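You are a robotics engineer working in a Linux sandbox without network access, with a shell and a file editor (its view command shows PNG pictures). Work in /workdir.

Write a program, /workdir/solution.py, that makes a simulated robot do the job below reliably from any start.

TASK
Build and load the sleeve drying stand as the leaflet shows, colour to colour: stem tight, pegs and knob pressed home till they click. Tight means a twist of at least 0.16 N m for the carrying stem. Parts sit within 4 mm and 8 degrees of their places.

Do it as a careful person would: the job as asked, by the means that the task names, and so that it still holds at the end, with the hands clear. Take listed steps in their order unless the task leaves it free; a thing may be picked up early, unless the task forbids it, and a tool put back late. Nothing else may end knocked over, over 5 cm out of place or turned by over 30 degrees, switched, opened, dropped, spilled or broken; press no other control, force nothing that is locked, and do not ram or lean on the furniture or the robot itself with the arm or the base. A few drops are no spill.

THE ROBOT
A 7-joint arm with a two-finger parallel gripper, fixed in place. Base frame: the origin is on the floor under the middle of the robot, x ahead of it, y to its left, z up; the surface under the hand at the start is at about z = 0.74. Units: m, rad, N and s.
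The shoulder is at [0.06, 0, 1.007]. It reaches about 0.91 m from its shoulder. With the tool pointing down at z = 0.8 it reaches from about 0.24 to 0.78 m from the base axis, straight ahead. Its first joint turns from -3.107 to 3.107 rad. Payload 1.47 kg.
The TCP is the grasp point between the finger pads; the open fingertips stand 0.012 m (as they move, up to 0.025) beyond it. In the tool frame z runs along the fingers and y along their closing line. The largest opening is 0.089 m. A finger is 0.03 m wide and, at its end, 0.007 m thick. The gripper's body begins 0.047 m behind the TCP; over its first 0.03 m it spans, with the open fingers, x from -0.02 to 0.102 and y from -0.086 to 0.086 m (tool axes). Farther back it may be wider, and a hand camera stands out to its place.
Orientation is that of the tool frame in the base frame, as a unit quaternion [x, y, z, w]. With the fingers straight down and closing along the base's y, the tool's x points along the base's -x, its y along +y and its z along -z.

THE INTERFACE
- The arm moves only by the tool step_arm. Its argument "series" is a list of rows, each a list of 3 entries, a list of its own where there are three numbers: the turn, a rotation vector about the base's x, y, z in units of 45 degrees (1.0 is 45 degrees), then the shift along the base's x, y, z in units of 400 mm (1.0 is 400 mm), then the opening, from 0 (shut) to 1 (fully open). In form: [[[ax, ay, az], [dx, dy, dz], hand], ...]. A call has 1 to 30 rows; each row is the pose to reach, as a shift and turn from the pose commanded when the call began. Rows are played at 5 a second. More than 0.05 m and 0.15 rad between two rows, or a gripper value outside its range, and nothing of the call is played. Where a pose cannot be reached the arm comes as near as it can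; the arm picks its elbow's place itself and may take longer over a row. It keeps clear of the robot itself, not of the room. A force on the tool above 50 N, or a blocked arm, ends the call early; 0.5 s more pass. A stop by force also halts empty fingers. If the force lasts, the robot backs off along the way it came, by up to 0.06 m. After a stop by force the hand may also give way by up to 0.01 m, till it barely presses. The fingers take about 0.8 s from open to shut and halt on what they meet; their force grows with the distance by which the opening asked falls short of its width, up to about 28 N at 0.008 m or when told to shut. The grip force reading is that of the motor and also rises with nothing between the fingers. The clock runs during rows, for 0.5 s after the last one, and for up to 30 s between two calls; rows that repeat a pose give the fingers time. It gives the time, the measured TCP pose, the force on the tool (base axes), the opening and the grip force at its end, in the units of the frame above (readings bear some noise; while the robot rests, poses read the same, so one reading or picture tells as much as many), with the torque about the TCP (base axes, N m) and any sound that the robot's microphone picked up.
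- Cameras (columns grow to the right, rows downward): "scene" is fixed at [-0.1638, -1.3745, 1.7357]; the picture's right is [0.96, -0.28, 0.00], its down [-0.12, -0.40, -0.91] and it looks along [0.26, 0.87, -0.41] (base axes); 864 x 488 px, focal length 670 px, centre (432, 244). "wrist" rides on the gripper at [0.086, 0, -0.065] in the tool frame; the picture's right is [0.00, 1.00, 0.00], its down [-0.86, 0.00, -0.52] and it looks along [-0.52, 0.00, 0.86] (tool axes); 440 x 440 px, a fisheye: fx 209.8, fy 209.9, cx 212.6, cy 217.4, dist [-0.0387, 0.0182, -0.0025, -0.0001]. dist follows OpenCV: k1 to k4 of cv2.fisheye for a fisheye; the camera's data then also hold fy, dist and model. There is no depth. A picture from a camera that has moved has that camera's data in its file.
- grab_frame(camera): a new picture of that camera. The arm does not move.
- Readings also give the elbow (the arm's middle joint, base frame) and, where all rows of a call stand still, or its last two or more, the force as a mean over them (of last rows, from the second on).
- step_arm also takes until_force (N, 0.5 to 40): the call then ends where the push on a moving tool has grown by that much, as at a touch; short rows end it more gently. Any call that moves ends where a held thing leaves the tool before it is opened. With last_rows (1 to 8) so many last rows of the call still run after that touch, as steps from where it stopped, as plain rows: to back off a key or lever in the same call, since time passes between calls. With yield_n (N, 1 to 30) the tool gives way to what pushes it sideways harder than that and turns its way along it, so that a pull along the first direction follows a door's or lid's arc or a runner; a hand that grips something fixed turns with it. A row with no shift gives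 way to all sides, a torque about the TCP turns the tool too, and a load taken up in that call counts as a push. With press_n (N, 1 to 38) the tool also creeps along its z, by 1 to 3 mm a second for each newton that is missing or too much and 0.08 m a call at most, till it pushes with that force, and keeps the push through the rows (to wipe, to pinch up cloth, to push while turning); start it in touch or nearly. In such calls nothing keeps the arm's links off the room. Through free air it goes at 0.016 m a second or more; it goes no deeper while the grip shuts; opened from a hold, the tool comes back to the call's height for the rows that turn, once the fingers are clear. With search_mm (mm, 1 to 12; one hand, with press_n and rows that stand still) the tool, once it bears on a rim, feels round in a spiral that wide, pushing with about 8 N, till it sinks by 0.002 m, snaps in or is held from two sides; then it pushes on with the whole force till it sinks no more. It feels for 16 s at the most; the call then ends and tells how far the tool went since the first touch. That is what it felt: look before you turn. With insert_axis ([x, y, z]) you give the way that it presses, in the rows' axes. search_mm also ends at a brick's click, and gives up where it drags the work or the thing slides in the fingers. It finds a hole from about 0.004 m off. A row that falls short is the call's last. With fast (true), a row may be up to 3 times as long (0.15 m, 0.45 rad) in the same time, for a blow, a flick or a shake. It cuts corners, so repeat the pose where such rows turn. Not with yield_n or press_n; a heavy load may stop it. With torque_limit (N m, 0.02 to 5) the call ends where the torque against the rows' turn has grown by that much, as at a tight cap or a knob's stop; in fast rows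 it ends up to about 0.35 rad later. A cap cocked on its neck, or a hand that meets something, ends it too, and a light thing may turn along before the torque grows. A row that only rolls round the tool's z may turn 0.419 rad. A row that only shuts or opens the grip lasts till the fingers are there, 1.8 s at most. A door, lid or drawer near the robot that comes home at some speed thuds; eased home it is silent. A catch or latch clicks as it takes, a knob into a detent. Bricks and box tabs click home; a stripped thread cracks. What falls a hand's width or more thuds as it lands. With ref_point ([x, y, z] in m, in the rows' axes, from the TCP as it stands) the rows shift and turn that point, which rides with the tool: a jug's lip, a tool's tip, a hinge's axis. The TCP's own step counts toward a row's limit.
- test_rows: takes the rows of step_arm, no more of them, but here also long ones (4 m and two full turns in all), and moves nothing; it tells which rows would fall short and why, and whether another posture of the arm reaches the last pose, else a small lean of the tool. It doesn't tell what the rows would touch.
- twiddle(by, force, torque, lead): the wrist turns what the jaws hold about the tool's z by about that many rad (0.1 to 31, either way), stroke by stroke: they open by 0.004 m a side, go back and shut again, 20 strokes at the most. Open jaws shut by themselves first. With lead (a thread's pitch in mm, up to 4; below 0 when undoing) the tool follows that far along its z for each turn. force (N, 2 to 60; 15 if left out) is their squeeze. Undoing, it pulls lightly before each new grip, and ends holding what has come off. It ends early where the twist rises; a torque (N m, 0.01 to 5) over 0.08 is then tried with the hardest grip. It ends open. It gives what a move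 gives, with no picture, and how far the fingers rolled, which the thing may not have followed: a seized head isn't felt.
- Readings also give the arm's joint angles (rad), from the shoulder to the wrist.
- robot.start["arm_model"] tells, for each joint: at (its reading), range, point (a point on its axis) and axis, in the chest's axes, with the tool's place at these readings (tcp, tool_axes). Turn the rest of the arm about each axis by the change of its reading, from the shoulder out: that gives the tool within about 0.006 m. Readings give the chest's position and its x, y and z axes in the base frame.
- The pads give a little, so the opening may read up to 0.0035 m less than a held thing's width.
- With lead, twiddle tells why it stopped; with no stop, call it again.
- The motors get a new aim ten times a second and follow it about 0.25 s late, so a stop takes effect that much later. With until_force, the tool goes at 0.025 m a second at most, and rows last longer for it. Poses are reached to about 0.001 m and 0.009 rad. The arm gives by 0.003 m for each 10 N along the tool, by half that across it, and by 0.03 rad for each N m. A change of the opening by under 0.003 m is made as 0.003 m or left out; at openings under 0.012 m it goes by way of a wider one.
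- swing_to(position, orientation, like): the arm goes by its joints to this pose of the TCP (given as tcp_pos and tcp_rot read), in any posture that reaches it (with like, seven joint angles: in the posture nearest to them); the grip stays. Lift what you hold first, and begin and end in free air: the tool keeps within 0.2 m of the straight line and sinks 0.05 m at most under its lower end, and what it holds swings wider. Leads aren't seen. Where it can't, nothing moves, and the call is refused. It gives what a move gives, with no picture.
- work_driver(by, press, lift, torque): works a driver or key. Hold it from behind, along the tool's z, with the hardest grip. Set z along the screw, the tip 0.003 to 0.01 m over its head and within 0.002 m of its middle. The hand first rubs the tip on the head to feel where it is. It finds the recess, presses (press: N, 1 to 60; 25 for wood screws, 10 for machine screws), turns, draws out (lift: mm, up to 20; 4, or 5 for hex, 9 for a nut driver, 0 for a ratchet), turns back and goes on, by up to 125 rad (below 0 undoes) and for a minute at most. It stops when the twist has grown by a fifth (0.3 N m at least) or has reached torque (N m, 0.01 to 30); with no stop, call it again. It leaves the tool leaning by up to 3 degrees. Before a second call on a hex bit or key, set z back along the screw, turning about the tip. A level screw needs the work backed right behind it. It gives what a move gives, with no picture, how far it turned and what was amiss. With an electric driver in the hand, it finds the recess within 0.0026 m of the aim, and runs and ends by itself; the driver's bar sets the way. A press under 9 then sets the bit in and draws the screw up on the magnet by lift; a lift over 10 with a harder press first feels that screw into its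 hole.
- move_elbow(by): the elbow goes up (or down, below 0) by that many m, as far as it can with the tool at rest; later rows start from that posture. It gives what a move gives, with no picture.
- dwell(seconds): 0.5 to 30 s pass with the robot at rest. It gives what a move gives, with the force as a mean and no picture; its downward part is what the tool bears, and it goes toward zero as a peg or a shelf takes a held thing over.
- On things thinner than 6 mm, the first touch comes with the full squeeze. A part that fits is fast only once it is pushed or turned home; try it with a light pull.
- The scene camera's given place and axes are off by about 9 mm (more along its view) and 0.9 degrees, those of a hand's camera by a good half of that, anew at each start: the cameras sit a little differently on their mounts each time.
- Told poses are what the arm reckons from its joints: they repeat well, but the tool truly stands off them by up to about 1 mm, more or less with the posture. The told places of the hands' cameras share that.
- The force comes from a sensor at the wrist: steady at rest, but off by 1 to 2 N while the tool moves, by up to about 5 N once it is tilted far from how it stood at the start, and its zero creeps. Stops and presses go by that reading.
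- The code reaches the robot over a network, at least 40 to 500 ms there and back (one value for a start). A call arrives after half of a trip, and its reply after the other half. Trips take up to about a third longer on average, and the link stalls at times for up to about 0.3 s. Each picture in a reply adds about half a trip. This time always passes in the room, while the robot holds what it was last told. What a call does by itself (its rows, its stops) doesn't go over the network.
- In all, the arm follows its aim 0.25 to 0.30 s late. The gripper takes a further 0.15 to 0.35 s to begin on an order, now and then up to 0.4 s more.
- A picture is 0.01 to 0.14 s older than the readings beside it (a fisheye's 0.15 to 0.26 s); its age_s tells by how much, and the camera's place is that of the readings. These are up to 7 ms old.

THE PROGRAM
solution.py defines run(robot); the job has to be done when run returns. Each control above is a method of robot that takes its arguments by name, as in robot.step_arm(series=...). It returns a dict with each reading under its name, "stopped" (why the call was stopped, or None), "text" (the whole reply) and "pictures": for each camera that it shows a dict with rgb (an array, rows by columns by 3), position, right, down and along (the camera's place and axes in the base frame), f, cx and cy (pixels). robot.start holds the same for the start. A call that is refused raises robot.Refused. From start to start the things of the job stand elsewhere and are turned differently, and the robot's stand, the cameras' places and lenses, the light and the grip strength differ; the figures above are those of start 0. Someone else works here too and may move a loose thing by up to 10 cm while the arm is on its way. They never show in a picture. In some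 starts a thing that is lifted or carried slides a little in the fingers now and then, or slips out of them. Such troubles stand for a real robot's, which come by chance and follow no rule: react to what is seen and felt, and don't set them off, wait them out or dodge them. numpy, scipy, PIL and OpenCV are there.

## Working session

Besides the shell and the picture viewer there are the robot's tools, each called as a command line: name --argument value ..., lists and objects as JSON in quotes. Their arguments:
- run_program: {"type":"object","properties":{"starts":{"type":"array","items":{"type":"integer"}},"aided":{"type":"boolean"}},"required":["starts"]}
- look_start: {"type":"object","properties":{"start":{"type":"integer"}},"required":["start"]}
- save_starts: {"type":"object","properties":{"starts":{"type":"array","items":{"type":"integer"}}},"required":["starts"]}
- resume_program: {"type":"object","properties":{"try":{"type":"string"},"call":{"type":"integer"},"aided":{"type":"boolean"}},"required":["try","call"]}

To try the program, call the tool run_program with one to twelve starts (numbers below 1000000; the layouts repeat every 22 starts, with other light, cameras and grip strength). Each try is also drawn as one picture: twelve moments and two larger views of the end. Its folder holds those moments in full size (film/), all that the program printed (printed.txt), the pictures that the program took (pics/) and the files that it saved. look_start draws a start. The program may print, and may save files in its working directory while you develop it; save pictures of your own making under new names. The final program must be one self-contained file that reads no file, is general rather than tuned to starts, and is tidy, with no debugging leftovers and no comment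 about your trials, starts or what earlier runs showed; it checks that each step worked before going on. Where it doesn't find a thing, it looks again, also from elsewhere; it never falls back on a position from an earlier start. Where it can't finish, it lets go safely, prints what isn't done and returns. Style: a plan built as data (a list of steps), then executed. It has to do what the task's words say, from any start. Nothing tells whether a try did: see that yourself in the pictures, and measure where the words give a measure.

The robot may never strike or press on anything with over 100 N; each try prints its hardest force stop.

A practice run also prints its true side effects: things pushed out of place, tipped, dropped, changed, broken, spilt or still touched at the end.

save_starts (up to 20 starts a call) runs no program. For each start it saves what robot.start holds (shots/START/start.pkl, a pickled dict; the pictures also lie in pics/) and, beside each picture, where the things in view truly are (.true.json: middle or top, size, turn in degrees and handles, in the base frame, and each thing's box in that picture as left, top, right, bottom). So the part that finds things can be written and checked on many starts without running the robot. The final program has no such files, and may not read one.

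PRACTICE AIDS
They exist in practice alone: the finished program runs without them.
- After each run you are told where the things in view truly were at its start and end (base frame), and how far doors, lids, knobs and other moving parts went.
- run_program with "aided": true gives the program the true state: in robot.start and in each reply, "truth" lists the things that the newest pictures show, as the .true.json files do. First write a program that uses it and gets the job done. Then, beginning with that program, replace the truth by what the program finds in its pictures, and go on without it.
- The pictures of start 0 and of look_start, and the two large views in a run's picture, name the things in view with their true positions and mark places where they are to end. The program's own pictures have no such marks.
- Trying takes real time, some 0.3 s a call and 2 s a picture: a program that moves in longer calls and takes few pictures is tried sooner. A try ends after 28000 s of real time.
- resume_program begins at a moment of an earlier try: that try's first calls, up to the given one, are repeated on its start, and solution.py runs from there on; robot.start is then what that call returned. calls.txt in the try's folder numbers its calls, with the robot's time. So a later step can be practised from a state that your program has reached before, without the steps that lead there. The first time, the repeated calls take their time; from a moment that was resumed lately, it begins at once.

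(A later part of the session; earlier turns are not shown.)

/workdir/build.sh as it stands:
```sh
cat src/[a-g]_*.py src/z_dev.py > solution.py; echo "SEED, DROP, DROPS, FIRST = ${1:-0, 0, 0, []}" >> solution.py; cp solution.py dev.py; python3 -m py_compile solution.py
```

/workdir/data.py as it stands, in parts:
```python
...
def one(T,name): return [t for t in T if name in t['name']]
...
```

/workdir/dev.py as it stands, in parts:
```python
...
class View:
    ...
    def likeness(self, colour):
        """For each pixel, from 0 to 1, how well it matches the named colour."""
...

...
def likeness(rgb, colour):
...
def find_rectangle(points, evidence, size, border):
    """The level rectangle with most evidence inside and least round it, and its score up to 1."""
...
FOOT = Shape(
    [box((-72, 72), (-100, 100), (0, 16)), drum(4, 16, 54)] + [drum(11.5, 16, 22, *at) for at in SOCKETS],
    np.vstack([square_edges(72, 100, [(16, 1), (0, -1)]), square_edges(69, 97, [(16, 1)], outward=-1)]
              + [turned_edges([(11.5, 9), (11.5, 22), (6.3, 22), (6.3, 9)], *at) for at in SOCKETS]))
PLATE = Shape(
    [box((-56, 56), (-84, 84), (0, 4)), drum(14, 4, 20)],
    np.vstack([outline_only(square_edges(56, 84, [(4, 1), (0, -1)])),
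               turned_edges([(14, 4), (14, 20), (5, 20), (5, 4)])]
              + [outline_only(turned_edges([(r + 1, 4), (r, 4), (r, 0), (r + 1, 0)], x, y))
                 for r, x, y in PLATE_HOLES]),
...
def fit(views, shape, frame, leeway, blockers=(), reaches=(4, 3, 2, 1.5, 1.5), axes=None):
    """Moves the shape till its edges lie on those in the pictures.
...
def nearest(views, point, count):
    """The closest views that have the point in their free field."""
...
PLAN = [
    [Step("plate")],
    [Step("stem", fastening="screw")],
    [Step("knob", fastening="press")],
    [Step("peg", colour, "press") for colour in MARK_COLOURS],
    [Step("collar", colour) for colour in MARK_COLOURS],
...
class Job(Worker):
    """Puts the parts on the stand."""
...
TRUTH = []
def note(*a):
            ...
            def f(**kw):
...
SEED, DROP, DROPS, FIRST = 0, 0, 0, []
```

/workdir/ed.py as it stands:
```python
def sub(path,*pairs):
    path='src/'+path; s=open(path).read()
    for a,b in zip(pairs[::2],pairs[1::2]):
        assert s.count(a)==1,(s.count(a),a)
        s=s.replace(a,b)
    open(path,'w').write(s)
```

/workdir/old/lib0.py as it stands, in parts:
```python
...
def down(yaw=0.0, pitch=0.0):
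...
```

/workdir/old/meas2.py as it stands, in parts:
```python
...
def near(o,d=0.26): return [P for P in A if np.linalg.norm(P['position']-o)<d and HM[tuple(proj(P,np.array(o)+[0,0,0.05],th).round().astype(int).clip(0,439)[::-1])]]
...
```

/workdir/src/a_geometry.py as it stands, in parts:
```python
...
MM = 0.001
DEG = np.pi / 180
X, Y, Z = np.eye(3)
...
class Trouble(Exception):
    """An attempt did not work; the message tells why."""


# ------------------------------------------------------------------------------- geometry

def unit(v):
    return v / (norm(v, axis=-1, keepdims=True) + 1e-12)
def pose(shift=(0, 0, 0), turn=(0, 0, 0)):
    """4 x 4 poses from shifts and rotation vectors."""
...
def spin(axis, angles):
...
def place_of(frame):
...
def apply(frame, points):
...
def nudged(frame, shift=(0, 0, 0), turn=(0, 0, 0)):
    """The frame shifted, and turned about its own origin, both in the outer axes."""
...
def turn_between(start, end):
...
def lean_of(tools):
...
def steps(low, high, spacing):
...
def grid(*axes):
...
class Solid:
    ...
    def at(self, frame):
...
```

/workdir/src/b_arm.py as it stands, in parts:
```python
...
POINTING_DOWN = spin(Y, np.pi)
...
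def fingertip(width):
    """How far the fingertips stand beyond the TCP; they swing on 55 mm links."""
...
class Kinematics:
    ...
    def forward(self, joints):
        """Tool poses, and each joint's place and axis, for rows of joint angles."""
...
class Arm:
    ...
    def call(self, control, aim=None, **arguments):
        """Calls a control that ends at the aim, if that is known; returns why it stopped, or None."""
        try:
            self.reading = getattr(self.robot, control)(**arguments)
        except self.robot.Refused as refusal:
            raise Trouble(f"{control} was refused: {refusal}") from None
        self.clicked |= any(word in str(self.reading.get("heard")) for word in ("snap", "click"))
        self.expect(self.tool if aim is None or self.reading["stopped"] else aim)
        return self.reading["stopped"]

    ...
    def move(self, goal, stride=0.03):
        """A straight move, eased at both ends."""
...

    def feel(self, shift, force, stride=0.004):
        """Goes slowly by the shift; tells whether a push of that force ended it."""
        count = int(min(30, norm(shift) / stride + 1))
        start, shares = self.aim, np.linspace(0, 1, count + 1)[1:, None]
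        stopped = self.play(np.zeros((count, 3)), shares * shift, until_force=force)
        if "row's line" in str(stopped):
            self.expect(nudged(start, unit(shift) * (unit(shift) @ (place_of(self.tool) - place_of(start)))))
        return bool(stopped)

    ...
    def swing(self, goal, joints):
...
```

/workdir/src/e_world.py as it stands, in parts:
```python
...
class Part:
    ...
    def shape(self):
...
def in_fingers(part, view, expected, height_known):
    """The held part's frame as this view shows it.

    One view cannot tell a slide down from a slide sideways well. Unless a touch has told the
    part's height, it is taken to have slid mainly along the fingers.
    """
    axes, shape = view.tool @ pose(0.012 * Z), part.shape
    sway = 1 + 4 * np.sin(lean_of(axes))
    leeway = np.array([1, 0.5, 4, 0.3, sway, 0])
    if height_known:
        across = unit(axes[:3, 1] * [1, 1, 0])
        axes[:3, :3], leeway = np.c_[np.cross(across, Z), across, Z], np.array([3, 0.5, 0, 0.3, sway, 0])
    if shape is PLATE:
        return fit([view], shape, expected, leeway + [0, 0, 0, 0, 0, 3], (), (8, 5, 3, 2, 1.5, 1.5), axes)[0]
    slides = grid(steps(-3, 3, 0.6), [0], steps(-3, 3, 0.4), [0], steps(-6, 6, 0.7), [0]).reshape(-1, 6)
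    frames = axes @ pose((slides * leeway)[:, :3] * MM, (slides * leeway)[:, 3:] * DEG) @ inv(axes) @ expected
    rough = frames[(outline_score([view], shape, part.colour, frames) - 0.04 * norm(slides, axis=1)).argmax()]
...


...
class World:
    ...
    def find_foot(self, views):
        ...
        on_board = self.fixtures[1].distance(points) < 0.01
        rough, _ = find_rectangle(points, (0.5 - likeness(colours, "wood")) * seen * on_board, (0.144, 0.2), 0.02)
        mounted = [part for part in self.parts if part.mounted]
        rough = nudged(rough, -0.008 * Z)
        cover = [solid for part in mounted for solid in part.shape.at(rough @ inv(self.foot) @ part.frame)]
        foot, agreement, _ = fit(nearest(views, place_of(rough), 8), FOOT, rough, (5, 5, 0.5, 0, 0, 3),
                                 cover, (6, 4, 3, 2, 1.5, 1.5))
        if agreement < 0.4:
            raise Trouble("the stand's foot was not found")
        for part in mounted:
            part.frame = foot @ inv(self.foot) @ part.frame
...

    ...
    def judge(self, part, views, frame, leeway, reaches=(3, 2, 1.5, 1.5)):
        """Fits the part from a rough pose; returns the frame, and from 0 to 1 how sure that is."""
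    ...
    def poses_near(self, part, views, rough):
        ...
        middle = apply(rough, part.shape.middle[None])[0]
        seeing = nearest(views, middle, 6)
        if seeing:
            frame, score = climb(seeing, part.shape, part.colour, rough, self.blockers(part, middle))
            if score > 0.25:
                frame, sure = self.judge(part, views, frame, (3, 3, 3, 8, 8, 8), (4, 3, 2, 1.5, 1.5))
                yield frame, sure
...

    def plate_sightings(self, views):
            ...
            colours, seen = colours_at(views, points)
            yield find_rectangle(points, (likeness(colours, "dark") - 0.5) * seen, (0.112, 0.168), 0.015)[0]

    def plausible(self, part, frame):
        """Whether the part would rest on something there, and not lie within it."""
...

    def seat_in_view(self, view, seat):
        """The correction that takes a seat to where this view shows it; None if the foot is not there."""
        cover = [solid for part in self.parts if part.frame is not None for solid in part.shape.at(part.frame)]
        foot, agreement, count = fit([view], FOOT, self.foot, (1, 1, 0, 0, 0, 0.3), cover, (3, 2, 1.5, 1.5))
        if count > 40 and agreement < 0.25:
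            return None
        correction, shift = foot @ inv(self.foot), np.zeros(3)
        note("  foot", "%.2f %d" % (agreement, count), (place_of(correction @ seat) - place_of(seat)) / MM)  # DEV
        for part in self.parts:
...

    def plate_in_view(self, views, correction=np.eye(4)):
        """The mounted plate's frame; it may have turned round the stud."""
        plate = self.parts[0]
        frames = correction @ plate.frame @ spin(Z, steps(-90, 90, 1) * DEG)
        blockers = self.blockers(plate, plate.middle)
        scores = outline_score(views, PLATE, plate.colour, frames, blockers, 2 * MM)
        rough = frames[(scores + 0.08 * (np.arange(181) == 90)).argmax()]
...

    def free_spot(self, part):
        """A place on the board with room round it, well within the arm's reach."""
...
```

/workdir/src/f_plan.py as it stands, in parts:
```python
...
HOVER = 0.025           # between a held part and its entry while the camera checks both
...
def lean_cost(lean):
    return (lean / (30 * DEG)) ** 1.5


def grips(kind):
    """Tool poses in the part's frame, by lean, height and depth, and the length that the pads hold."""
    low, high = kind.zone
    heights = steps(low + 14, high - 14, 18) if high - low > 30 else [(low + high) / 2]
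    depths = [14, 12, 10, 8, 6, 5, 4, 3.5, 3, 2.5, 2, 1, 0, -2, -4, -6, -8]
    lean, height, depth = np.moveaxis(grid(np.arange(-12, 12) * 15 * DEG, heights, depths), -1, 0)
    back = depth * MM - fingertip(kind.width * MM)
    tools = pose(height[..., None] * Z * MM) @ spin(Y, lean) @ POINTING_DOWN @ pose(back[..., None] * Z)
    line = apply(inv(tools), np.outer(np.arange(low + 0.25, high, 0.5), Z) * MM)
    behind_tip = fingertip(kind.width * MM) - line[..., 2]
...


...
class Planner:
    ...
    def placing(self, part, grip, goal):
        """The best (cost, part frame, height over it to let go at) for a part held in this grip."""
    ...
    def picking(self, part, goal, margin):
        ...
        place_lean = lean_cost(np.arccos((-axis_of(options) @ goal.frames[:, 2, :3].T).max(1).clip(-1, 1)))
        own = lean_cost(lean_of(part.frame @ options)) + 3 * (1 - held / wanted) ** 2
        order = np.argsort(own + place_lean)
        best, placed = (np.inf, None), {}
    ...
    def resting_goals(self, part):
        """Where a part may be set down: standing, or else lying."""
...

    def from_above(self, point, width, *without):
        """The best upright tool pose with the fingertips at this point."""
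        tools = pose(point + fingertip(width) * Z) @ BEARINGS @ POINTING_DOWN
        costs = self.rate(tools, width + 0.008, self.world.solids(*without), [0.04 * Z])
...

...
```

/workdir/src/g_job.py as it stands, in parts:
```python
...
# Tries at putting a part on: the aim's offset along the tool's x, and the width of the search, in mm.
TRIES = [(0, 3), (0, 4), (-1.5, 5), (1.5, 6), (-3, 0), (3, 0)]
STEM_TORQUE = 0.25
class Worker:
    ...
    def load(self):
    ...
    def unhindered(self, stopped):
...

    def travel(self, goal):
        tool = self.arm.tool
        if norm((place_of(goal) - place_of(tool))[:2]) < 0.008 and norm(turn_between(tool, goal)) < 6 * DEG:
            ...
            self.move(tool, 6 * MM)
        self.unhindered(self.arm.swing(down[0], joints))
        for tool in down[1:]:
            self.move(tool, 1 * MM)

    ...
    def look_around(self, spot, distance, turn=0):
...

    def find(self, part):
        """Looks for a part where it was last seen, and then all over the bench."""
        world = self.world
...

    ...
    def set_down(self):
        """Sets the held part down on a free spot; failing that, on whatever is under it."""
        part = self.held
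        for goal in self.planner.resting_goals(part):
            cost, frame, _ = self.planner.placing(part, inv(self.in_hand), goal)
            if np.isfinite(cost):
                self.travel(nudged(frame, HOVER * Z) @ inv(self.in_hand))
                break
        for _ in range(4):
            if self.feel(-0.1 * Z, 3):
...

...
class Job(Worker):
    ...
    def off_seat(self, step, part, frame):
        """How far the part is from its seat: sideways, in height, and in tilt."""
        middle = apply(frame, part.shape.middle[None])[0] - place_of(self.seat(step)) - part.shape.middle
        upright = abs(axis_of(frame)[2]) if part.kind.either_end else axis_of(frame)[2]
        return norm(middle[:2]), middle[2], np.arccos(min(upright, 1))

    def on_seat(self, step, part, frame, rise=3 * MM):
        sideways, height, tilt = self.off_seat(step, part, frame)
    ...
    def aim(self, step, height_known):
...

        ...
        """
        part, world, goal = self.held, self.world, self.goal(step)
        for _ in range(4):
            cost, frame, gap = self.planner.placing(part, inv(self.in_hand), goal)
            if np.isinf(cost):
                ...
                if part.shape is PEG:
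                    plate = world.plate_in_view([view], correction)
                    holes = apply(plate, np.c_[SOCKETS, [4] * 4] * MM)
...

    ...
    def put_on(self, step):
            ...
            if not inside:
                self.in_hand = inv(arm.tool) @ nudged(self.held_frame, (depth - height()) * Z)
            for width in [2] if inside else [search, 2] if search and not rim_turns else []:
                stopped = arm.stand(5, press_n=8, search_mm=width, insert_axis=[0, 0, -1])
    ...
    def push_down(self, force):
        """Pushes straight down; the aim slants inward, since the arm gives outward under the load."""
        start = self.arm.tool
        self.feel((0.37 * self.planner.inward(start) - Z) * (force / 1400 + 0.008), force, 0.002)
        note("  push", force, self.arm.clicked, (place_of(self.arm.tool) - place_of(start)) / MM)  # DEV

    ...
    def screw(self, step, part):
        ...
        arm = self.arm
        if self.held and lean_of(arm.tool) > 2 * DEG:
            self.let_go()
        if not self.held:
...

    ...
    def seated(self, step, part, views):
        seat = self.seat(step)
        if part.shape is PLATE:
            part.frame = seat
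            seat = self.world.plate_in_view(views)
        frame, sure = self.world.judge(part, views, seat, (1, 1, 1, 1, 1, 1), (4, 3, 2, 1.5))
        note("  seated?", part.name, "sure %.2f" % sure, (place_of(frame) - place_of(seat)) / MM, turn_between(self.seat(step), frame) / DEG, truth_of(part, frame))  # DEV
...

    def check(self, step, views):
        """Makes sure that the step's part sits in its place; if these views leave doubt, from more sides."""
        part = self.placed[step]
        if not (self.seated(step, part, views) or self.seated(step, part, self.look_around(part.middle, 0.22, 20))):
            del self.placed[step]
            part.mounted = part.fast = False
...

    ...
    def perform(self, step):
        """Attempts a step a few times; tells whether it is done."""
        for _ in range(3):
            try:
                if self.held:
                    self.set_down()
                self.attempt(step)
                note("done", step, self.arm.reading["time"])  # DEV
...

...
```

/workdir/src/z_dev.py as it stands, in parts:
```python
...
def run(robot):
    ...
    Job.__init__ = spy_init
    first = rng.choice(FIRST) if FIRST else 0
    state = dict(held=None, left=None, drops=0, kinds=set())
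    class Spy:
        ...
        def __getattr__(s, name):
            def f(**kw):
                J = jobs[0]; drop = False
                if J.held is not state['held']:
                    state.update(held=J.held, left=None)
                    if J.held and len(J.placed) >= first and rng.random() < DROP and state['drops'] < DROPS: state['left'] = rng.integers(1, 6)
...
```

View /workdir/v/a.png

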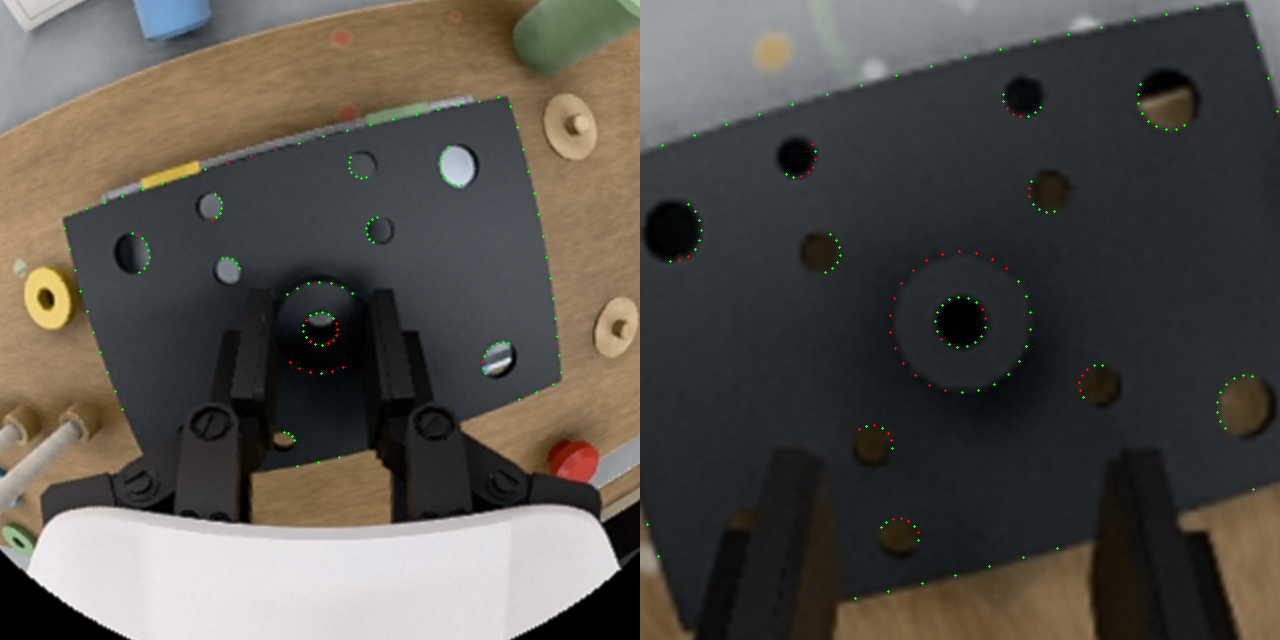

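```bash
cd /workdir; python3 - <<'E'
from ed import sub
sub('a_geometry.py',
'''    """An attempt did not work; the message tells why."""
''','''    """An attempt did not work; the message tells why."""


class Refusal(Trouble):
    """The robot refused a call and did not move."""
''')
sub('b_arm.py','raise Trouble(f"{control} was refused','raise Refusal(f"{control} was refused',
"def feel(self, shift, force, stride=0.004):","def feel(self, shift, force, stride=0.004, **options):",
"until_force=force)","until_force=force, **options)")
sub('f_plan.py',
'''    """Tool poses in the part's frame, by lean, height and depth, and the length that the pads hold."""
    low, high = kind.zone
    heights = steps(low + 14, high - 14, 18) if high - low > 30 else [(low + high) / 2]
    depths = [14, 12, 10, 8, 6, 5, 4, 3.5, 3, 2.5, 2, 1, 0, -2, -4, -6, -8]
    lean, height, depth = np.moveaxis(grid(np.arange(-12, 12) * 15 * DEG, heights, depths), -1, 0)
    back = depth * MM - fingertip(kind.width * MM)
    tools = pose(height[..., None] * Z * MM) @ spin(Y, lean) @ POINTING_DOWN @ pose(back[..., None] * Z)
''','''    """Tool poses in the part's frame, in rows from deep to shallow, and the length that the pads hold."""
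    low, high = kind.zone
    heights, sides = (steps(low + 14, high - 14, 18), [0]) if high - low > 30 else ([(low + high) / 2], [0, -8, 8])
    depths = [14, 12, 10, 8, 6, 5, 4, 3.5, 3, 2.5, 2, 1, 0, -2, -4, -6, -8]
    lean, height, side, depth = np.split(grid(np.arange(-12, 12) * 15 * DEG, heights, sides, depths), 4, -1)
    shift = (side * X + depth * Z) * MM - fingertip(kind.width * MM) * Z
    tools = pose(height * Z * MM, lean * Y) @ POINTING_DOWN @ pose(shift)
''',
'''        own = lean_cost(lean_of(part.frame @ options)) + 3 * (1 - held / wanted) ** 2
''','''        off_middle = np.abs(apply(inv(options), np.mean(kind.zone) * MM * Z[None])[:, 0, 0]) * (wanted < 26)
        own = lean_cost(lean_of(part.frame @ options)) + 3 * (1 - held / wanted) ** 2 + off_middle / 0.02
''',
'''    def from_above(self, point, width, *without):
        """The best upright tool pose with the fingertips at this point."""
''','''    def from_above(self, point, width, *without):
        """The best upright tool pose with the middle of the fingertips at this point."""
''')
sub('e_world.py',
'''    sway = 1 + 4 * np.sin(lean_of(axes))
''','''    sway = 1 + 4 * np.sin(lean_of(axes)) + 3 * height_known
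''',
"np.array([3, 0.5, 0, 0.3, sway, 0])","np.array([3, 0.5, 0.8, 0.3, sway, 0])",
'''        rough, _ = find_rectangle(points, (0.5 - likeness(colours, "wood")) * seen * on_board, (0.144, 0.2), 0.02)
        mounted = [part for part in self.parts if part.mounted]
        rough = nudged(rough, -0.008 * Z)
        cover = [solid for part in mounted for solid in part.shape.at(rough @ inv(self.foot) @ part.frame)]
        foot, agreement, _ = fit(nearest(views, place_of(rough), 8), FOOT, rough, (5, 5, 0.5, 0, 0, 3),
                                 cover, (6, 4, 3, 2, 1.5, 1.5))
        if agreement < 0.4:
            raise Trouble("the stand's foot was not found")
''','''        top, _ = find_rectangle(points, (0.5 - likeness(colours, "wood")) * seen * on_board, (0.144, 0.2), 0.02)
        mounted, fits = [part for part in self.parts if part.mounted], []
        for rough in [nudged(top, -0.008 * Z)] + ([] if self.foot is None else [self.foot]):
            cover = [solid for part in mounted for solid in part.shape.at(rough @ inv(self.foot) @ part.frame)]
            fits.append(fit(nearest(views, place_of(rough), 8) or views, FOOT, rough, (5, 5, 0.5, 0, 0, 3),
                            cover, (6, 4, 3, 2, 1.5, 1.5)))
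        foot, agreement, _ = max(fits, key=lambda found: found[1])
        note("  find_foot", [round(float(f[1]), 2) for f in fits], place_of(foot) / MM, turn_between(np.eye(4), foot)[2] / DEG, [t["centre"] for t in TRUTH if "foot" in t["name"]])  # DEV
        if agreement < 0.35:
            raise Trouble("the stand's foot was not found")
''',
'''        seeing = nearest(views, middle, 6)
        if seeing:
''','''        seeing = nearest(views, middle, 6)
        if part.shape is PLATE:
            yield self.judge(part, views, rough, (3, 3, 3, 3, 3, 3), (6, 4, 3, 2, 1.5, 1.5))
        if seeing:
''',
'''(0.112, 0.168), 0.015)[0]
''','''(0.112, 0.168), 0.015)[0]
        yield self.plate_on_stud(nearest(views, place_of(self.foot), 6) or views, self.foot)
''',
'''        foot, agreement, count = fit([view], FOOT, self.foot, (1, 1, 0, 0, 0, 0.3), cover, (3, 2, 1.5, 1.5))
        if count > 40 and agreement < 0.25:
            return None
        correction, shift = foot @ inv(self.foot), np.zeros(3)
''','''        near = fit([view], FOOT, self.foot, (1, 1, 0, 0, 0, 0.3), cover, (3, 2, 1.5, 1.5))
        far = fit([view], FOOT, self.foot, (4, 4, 0, 0, 0, 2), cover, (8, 5, 3, 2, 1.5, 1.5))
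        foot, agreement, count = far if far[1] > near[1] + 0.05 and near[2] > 40 else near
        moved = norm(apply(foot, FOOT.edges[:, :3]) - apply(self.foot, FOOT.edges[:, :3]), axis=1).max()
        note("  moved %.1f %.2f %.2f" % (moved / MM, near[1], far[1]))  # DEV
        if count > 40 and (agreement < 0.25 or moved > 2.5 * MM) and not trust:
            return None
        correction, shift = foot @ inv(self.foot), np.zeros(3)
''',
'''    def seat_in_view(self, view, seat):
        """The correction that takes a seat to where this view shows it; None if the foot is not there."""
''','''    def seat_in_view(self, view, seat, trust):
        """The correction that takes a seat to where this view shows it; None if the foot seems to have moved."""
''',
'''    def plate_in_view(self, views, correction=np.eye(4)):
        """The mounted plate's frame; it may have turned round the stud."""
        plate = self.parts[0]
        frames = correction @ plate.frame @ spin(Z, steps(-90, 90, 1) * DEG)
        blockers = self.blockers(plate, plate.middle)
''','''    def plate_on_stud(self, views, foot):
        """The plate's frame if it sits on the stud, round which it may have turned."""
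        plate = self.parts[0]
        frames = foot @ pose(plate.kind.seat * MM * Z) @ spin(Z, steps(-90, 90, 1) * DEG)
        blockers = self.blockers(plate, place_of(foot))
''')
sub('g_job.py',
"TRIES = [(0, 3), (0, 4),","TRIES = [(0, 2), (0, 4),",
'''    def travel(self, goal):
''','''    def swing(self, goal, joints, halvings=2):
        try:
            self.unhindered(self.arm.swing(goal, joints))
        except Refusal:
            if not halvings:
                raise
            halfway = (self.arm.joints + joints) / 2
            self.swing(self.arm.kinematics.forward(halfway[None])[0][0], halfway, halvings - 1)
            self.swing(goal, joints, halvings - 1)

    def travel(self, goal):
''',
"        self.unhindered(self.arm.swing(down[0], joints))\n","        self.swing(down[0], joints)\n",
'''    def feel(self, shift, force, stride=0.004):
        touched = self.arm.feel(shift, force, stride)
''','''    def feel(self, shift, force, stride=0.004, **options):
        touched = self.arm.feel(shift, force, stride, **options)
''',
'''    def find(self, part):
''','''    def measure_foot(self):
        """Finds the loose foot anew, and returns the views round it."""
        views = self.look_around(place_of(self.world.foot) + 0.03 * Z, 0.25)
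        self.world.find_foot(views)
        return views

    def find(self, part):
''',
'''        """Sets the held part down on a free spot; failing that, on whatever is under it."""
        part = self.held
        for goal in self.planner.resting_goals(part):
            cost, frame, _ = self.planner.placing(part, inv(self.in_hand), goal)
            if np.isfinite(cost):
                self.travel(nudged(frame, HOVER * Z) @ inv(self.in_hand))
                break
''','''        """Sets the held part down on a free spot, in a pose of rest if the grip allows one."""
        part = self.held
        for goal in self.planner.resting_goals(part):
            cost, frame, _ = self.planner.placing(part, inv(self.in_hand), goal)
            if np.isfinite(cost):
                self.travel(nudged(frame, HOVER * Z) @ inv(self.in_hand))
                break
        else:
            self.travel(self.planner.from_above(self.world.free_spot(part) + 0.13 * Z, self.arm.width))
''',
'''        part, world, goal = self.held, self.world, self.goal(step)
        for _ in range(4):
            cost,''','''        part, world, measured = self.held, self.world, False
        for _ in range(4):
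            goal = self.goal(step)
            cost,''',
'''self.seat(step))
            if correction is None:
                world.find_foot(self.look_around(place_of(world.foot), 0.3))
                goal = self.goal(step)
''','''self.seat(step), trust=measured)
            if correction is None:
                measured = bool(self.measure_foot())
''',
"plate = world.plate_in_view([view], correction)","plate = world.plate_on_stud([view], correction @ world.foot)",
'''                self.in_hand = inv(arm.tool) @ nudged(self.held_frame, (depth - height()) * Z)
''','''                rim = np.clip(height(), depth - 2 * MM, depth + 0.5 * MM)
                self.in_hand = inv(arm.tool) @ nudged(self.held_frame, (rim - height()) * Z)
''',
'''        """Pushes straight down; the aim slants inward, since the arm gives outward under the load."""
''','''        """Pushes down and yields sideways; the aim slants inward, since the arm gives outward under the load."""
''',
"force, 0.002)\n","force, 0.002, yield_n=3)\n",
'''        if self.held and lean_of(arm.tool) > 2 * DEG:
''','''        if self.held and max(lean_of(arm.tool) / (2 * DEG), abs(self.in_hand[0, 3]) / (4 * MM)) > 1:
''',
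'''        seat = self.seat(step)
        if part.shape is PLATE:
            part.frame = seat
            seat = self.world.plate_in_view(views)
''','''        seat = self.world.plate_on_stud(views, self.world.foot) if part.shape is PLATE else self.seat(step)
''',
'''        part = self.placed[step]
        if not (self.seated(step, part, views) or self.seated(step, part, self.look_around(part.middle, 0.22, 20))):
''','''        part = self.placed[step]
        if not (self.seated(step, part, views) or self.seated(step, part, self.measure_foot())):
''',
'''        for _ in range(3):
            try:
                if self.held:
                    self.set_down()
''','''        for count in range(3):
            try:
                if self.held:
                    self.set_down()
                if count:
                    self.measure_foot()
''')
E
sh build.sh; grep -n "plate_in_view" src/*.py; python3 t_mem2.py | tail -3; export OMP_NUM_THREADS=1; (python3 t_plan.py 0 1 4 6  > v/o1.txt 2>&1 & python3 t_plan.py 12 15 16 20 > v/o2.txt 2>&1; wait); cat v/o1.txt v/o2.txt
```

```text
2.451824719554586 23.4 collar at the blue mark 7
0.16439929149319252 2.2 sleeve at the green mark 20
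4.566339317199457 4.6 sleeve at the blue mark 20
0 pp 0.6*, ss 0.2, kk 0.2, pp 0.1, pp 0.2, pp 0.1, pp 0.2*, yc 2.9 L15/15 g40, gc 2.9 L15/15 g40, pc 2.8 L15/15 g40, bc 2.5 L8/15 g40 13s, ys 0.2, gs 0.2, ps 0.2, bs 4.6 L25/60 34s
1 pp 0.5, ss 0.1, kk 0.1, pp 0.1, pp 0.2, pp 0.1, pp 0.2, yc 3.8 L0/0 g50, gc 2.3 L3/15 g40 11s, pc 2.8 L15/15 g40, bc 3.0 L15/15 g40, ys 0.1, gs 0.9, ps 0.1, bs 0.1 26s
4 pp 1.3 L15/15, ss 0.2, kk 0.1, pp 0.1, pp 0.2, pp 0.1, pp 0.9, yc 2.9 L15/15 g40, gc 2.3 L14/15 g40 12s, pc 3.4 L0/0 g50, bc 3.0 L15/15 g40, ys 0.2, gs 0.1, ps 3.4 L35/45, bs 0.2 29s
6 pp 1.4 L15/15, ss 0.2, kk 0.3, pp 0.2, pp 0.2, pp 0.3, pp 0.9*, yc 3.1 L15/15 g40, gc 3.0 L15/15 g40, pc 3.1 L15/15 g40, bc 3.0 L15/15 g40, ys 0.2, gs 0.2, ps 4.0 L45/45 5s, bs 0.2 22s
12 pp 1.1 L0/0*, ss 0.1, kk 0.1, pp 0.1, pp 0.2, pp 0.1, pp 0.2, yc 3.3 L0/0 g50, gc 2.2 L8/15 g40 6s, pc 2.8 L15/15 g40, bc 3.0 L15/15 g40, ys 0.1, gs 0.1, ps 0.2, bs 0.1 22s
15 pp 2.7 L15/15*, ss 0.1, kk 0.3, pp 0.1, pp 0.2, pp 0.1, pp 0.8*, yc 2.0 L15/15 g40, gc 3.1 L0/0 g50, pc 2.8 L15/15 g40, bc 2.4 L2/15 g50 13s, ys 0.1, gs 0.1, ps 0.1, bs 0.2 33s
16 pp 0.4, ss 0.1, kk 0.1, pp 0.1, pp 0.2, pp 0.1, pp 0.2, yc 2.9 L15/15 g40, gc 2.9 L15/15 g40, pc 3.7 L0/0 g50, bc 3.0 L0/0 g50, ys 0.2, gs 0.1, ps 0.8, bs 4.3 L30/60 18s
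20 pp 1.4 L15/15, ss 0.2, kk 1.3 L15/15, pp 0.1, pp 0.2, pp 0.1, pp 0.2*, yc 2.9 L15/15 g40, gc 2.2 L8/15 g40* 6s, pc 2.8 L15/15 g40, bc 2.0 L8/15 g40 12s, ys 0.2, gs 0.2, ps 0.2, bs 5.0 L15/75 g12 32s
```

```bash
cd /workdir; python3 - <<'E'
from ed import sub
sub('f_plan.py',"return (lean / (30 * DEG)) ** 1.5","return (lean / (25 * DEG)) ** 1.2")
sub('z_dev.py',"""                J = jobs[0]; drop = False
""","""                J = jobs[0]; drop = False
                if count[0] > 650 + 130 * max(3, DROPS): raise KeyError('too long')
""",
"""    first = rng.choice""","""    if SEED == 99:
        goal, seated = Job.goal, Job.seated; twist = rng.choice([-12, -7, -3, 3, 7, 12]) * DEG
        def g(s, step):
            o = goal(s, step)
            if step.kind == 'plate': o.frames = o.frames @ spin(Z, twist)
            return o
        Job.goal = g; Job.seated = lambda s, step, part, views: seated(s, step, part, views) or step.kind == 'plate'
        PLAN[1:] = [PLAN[3][:2]]
    first = rng.choice""")
E
sh build.sh
```

```text
(no output)
```

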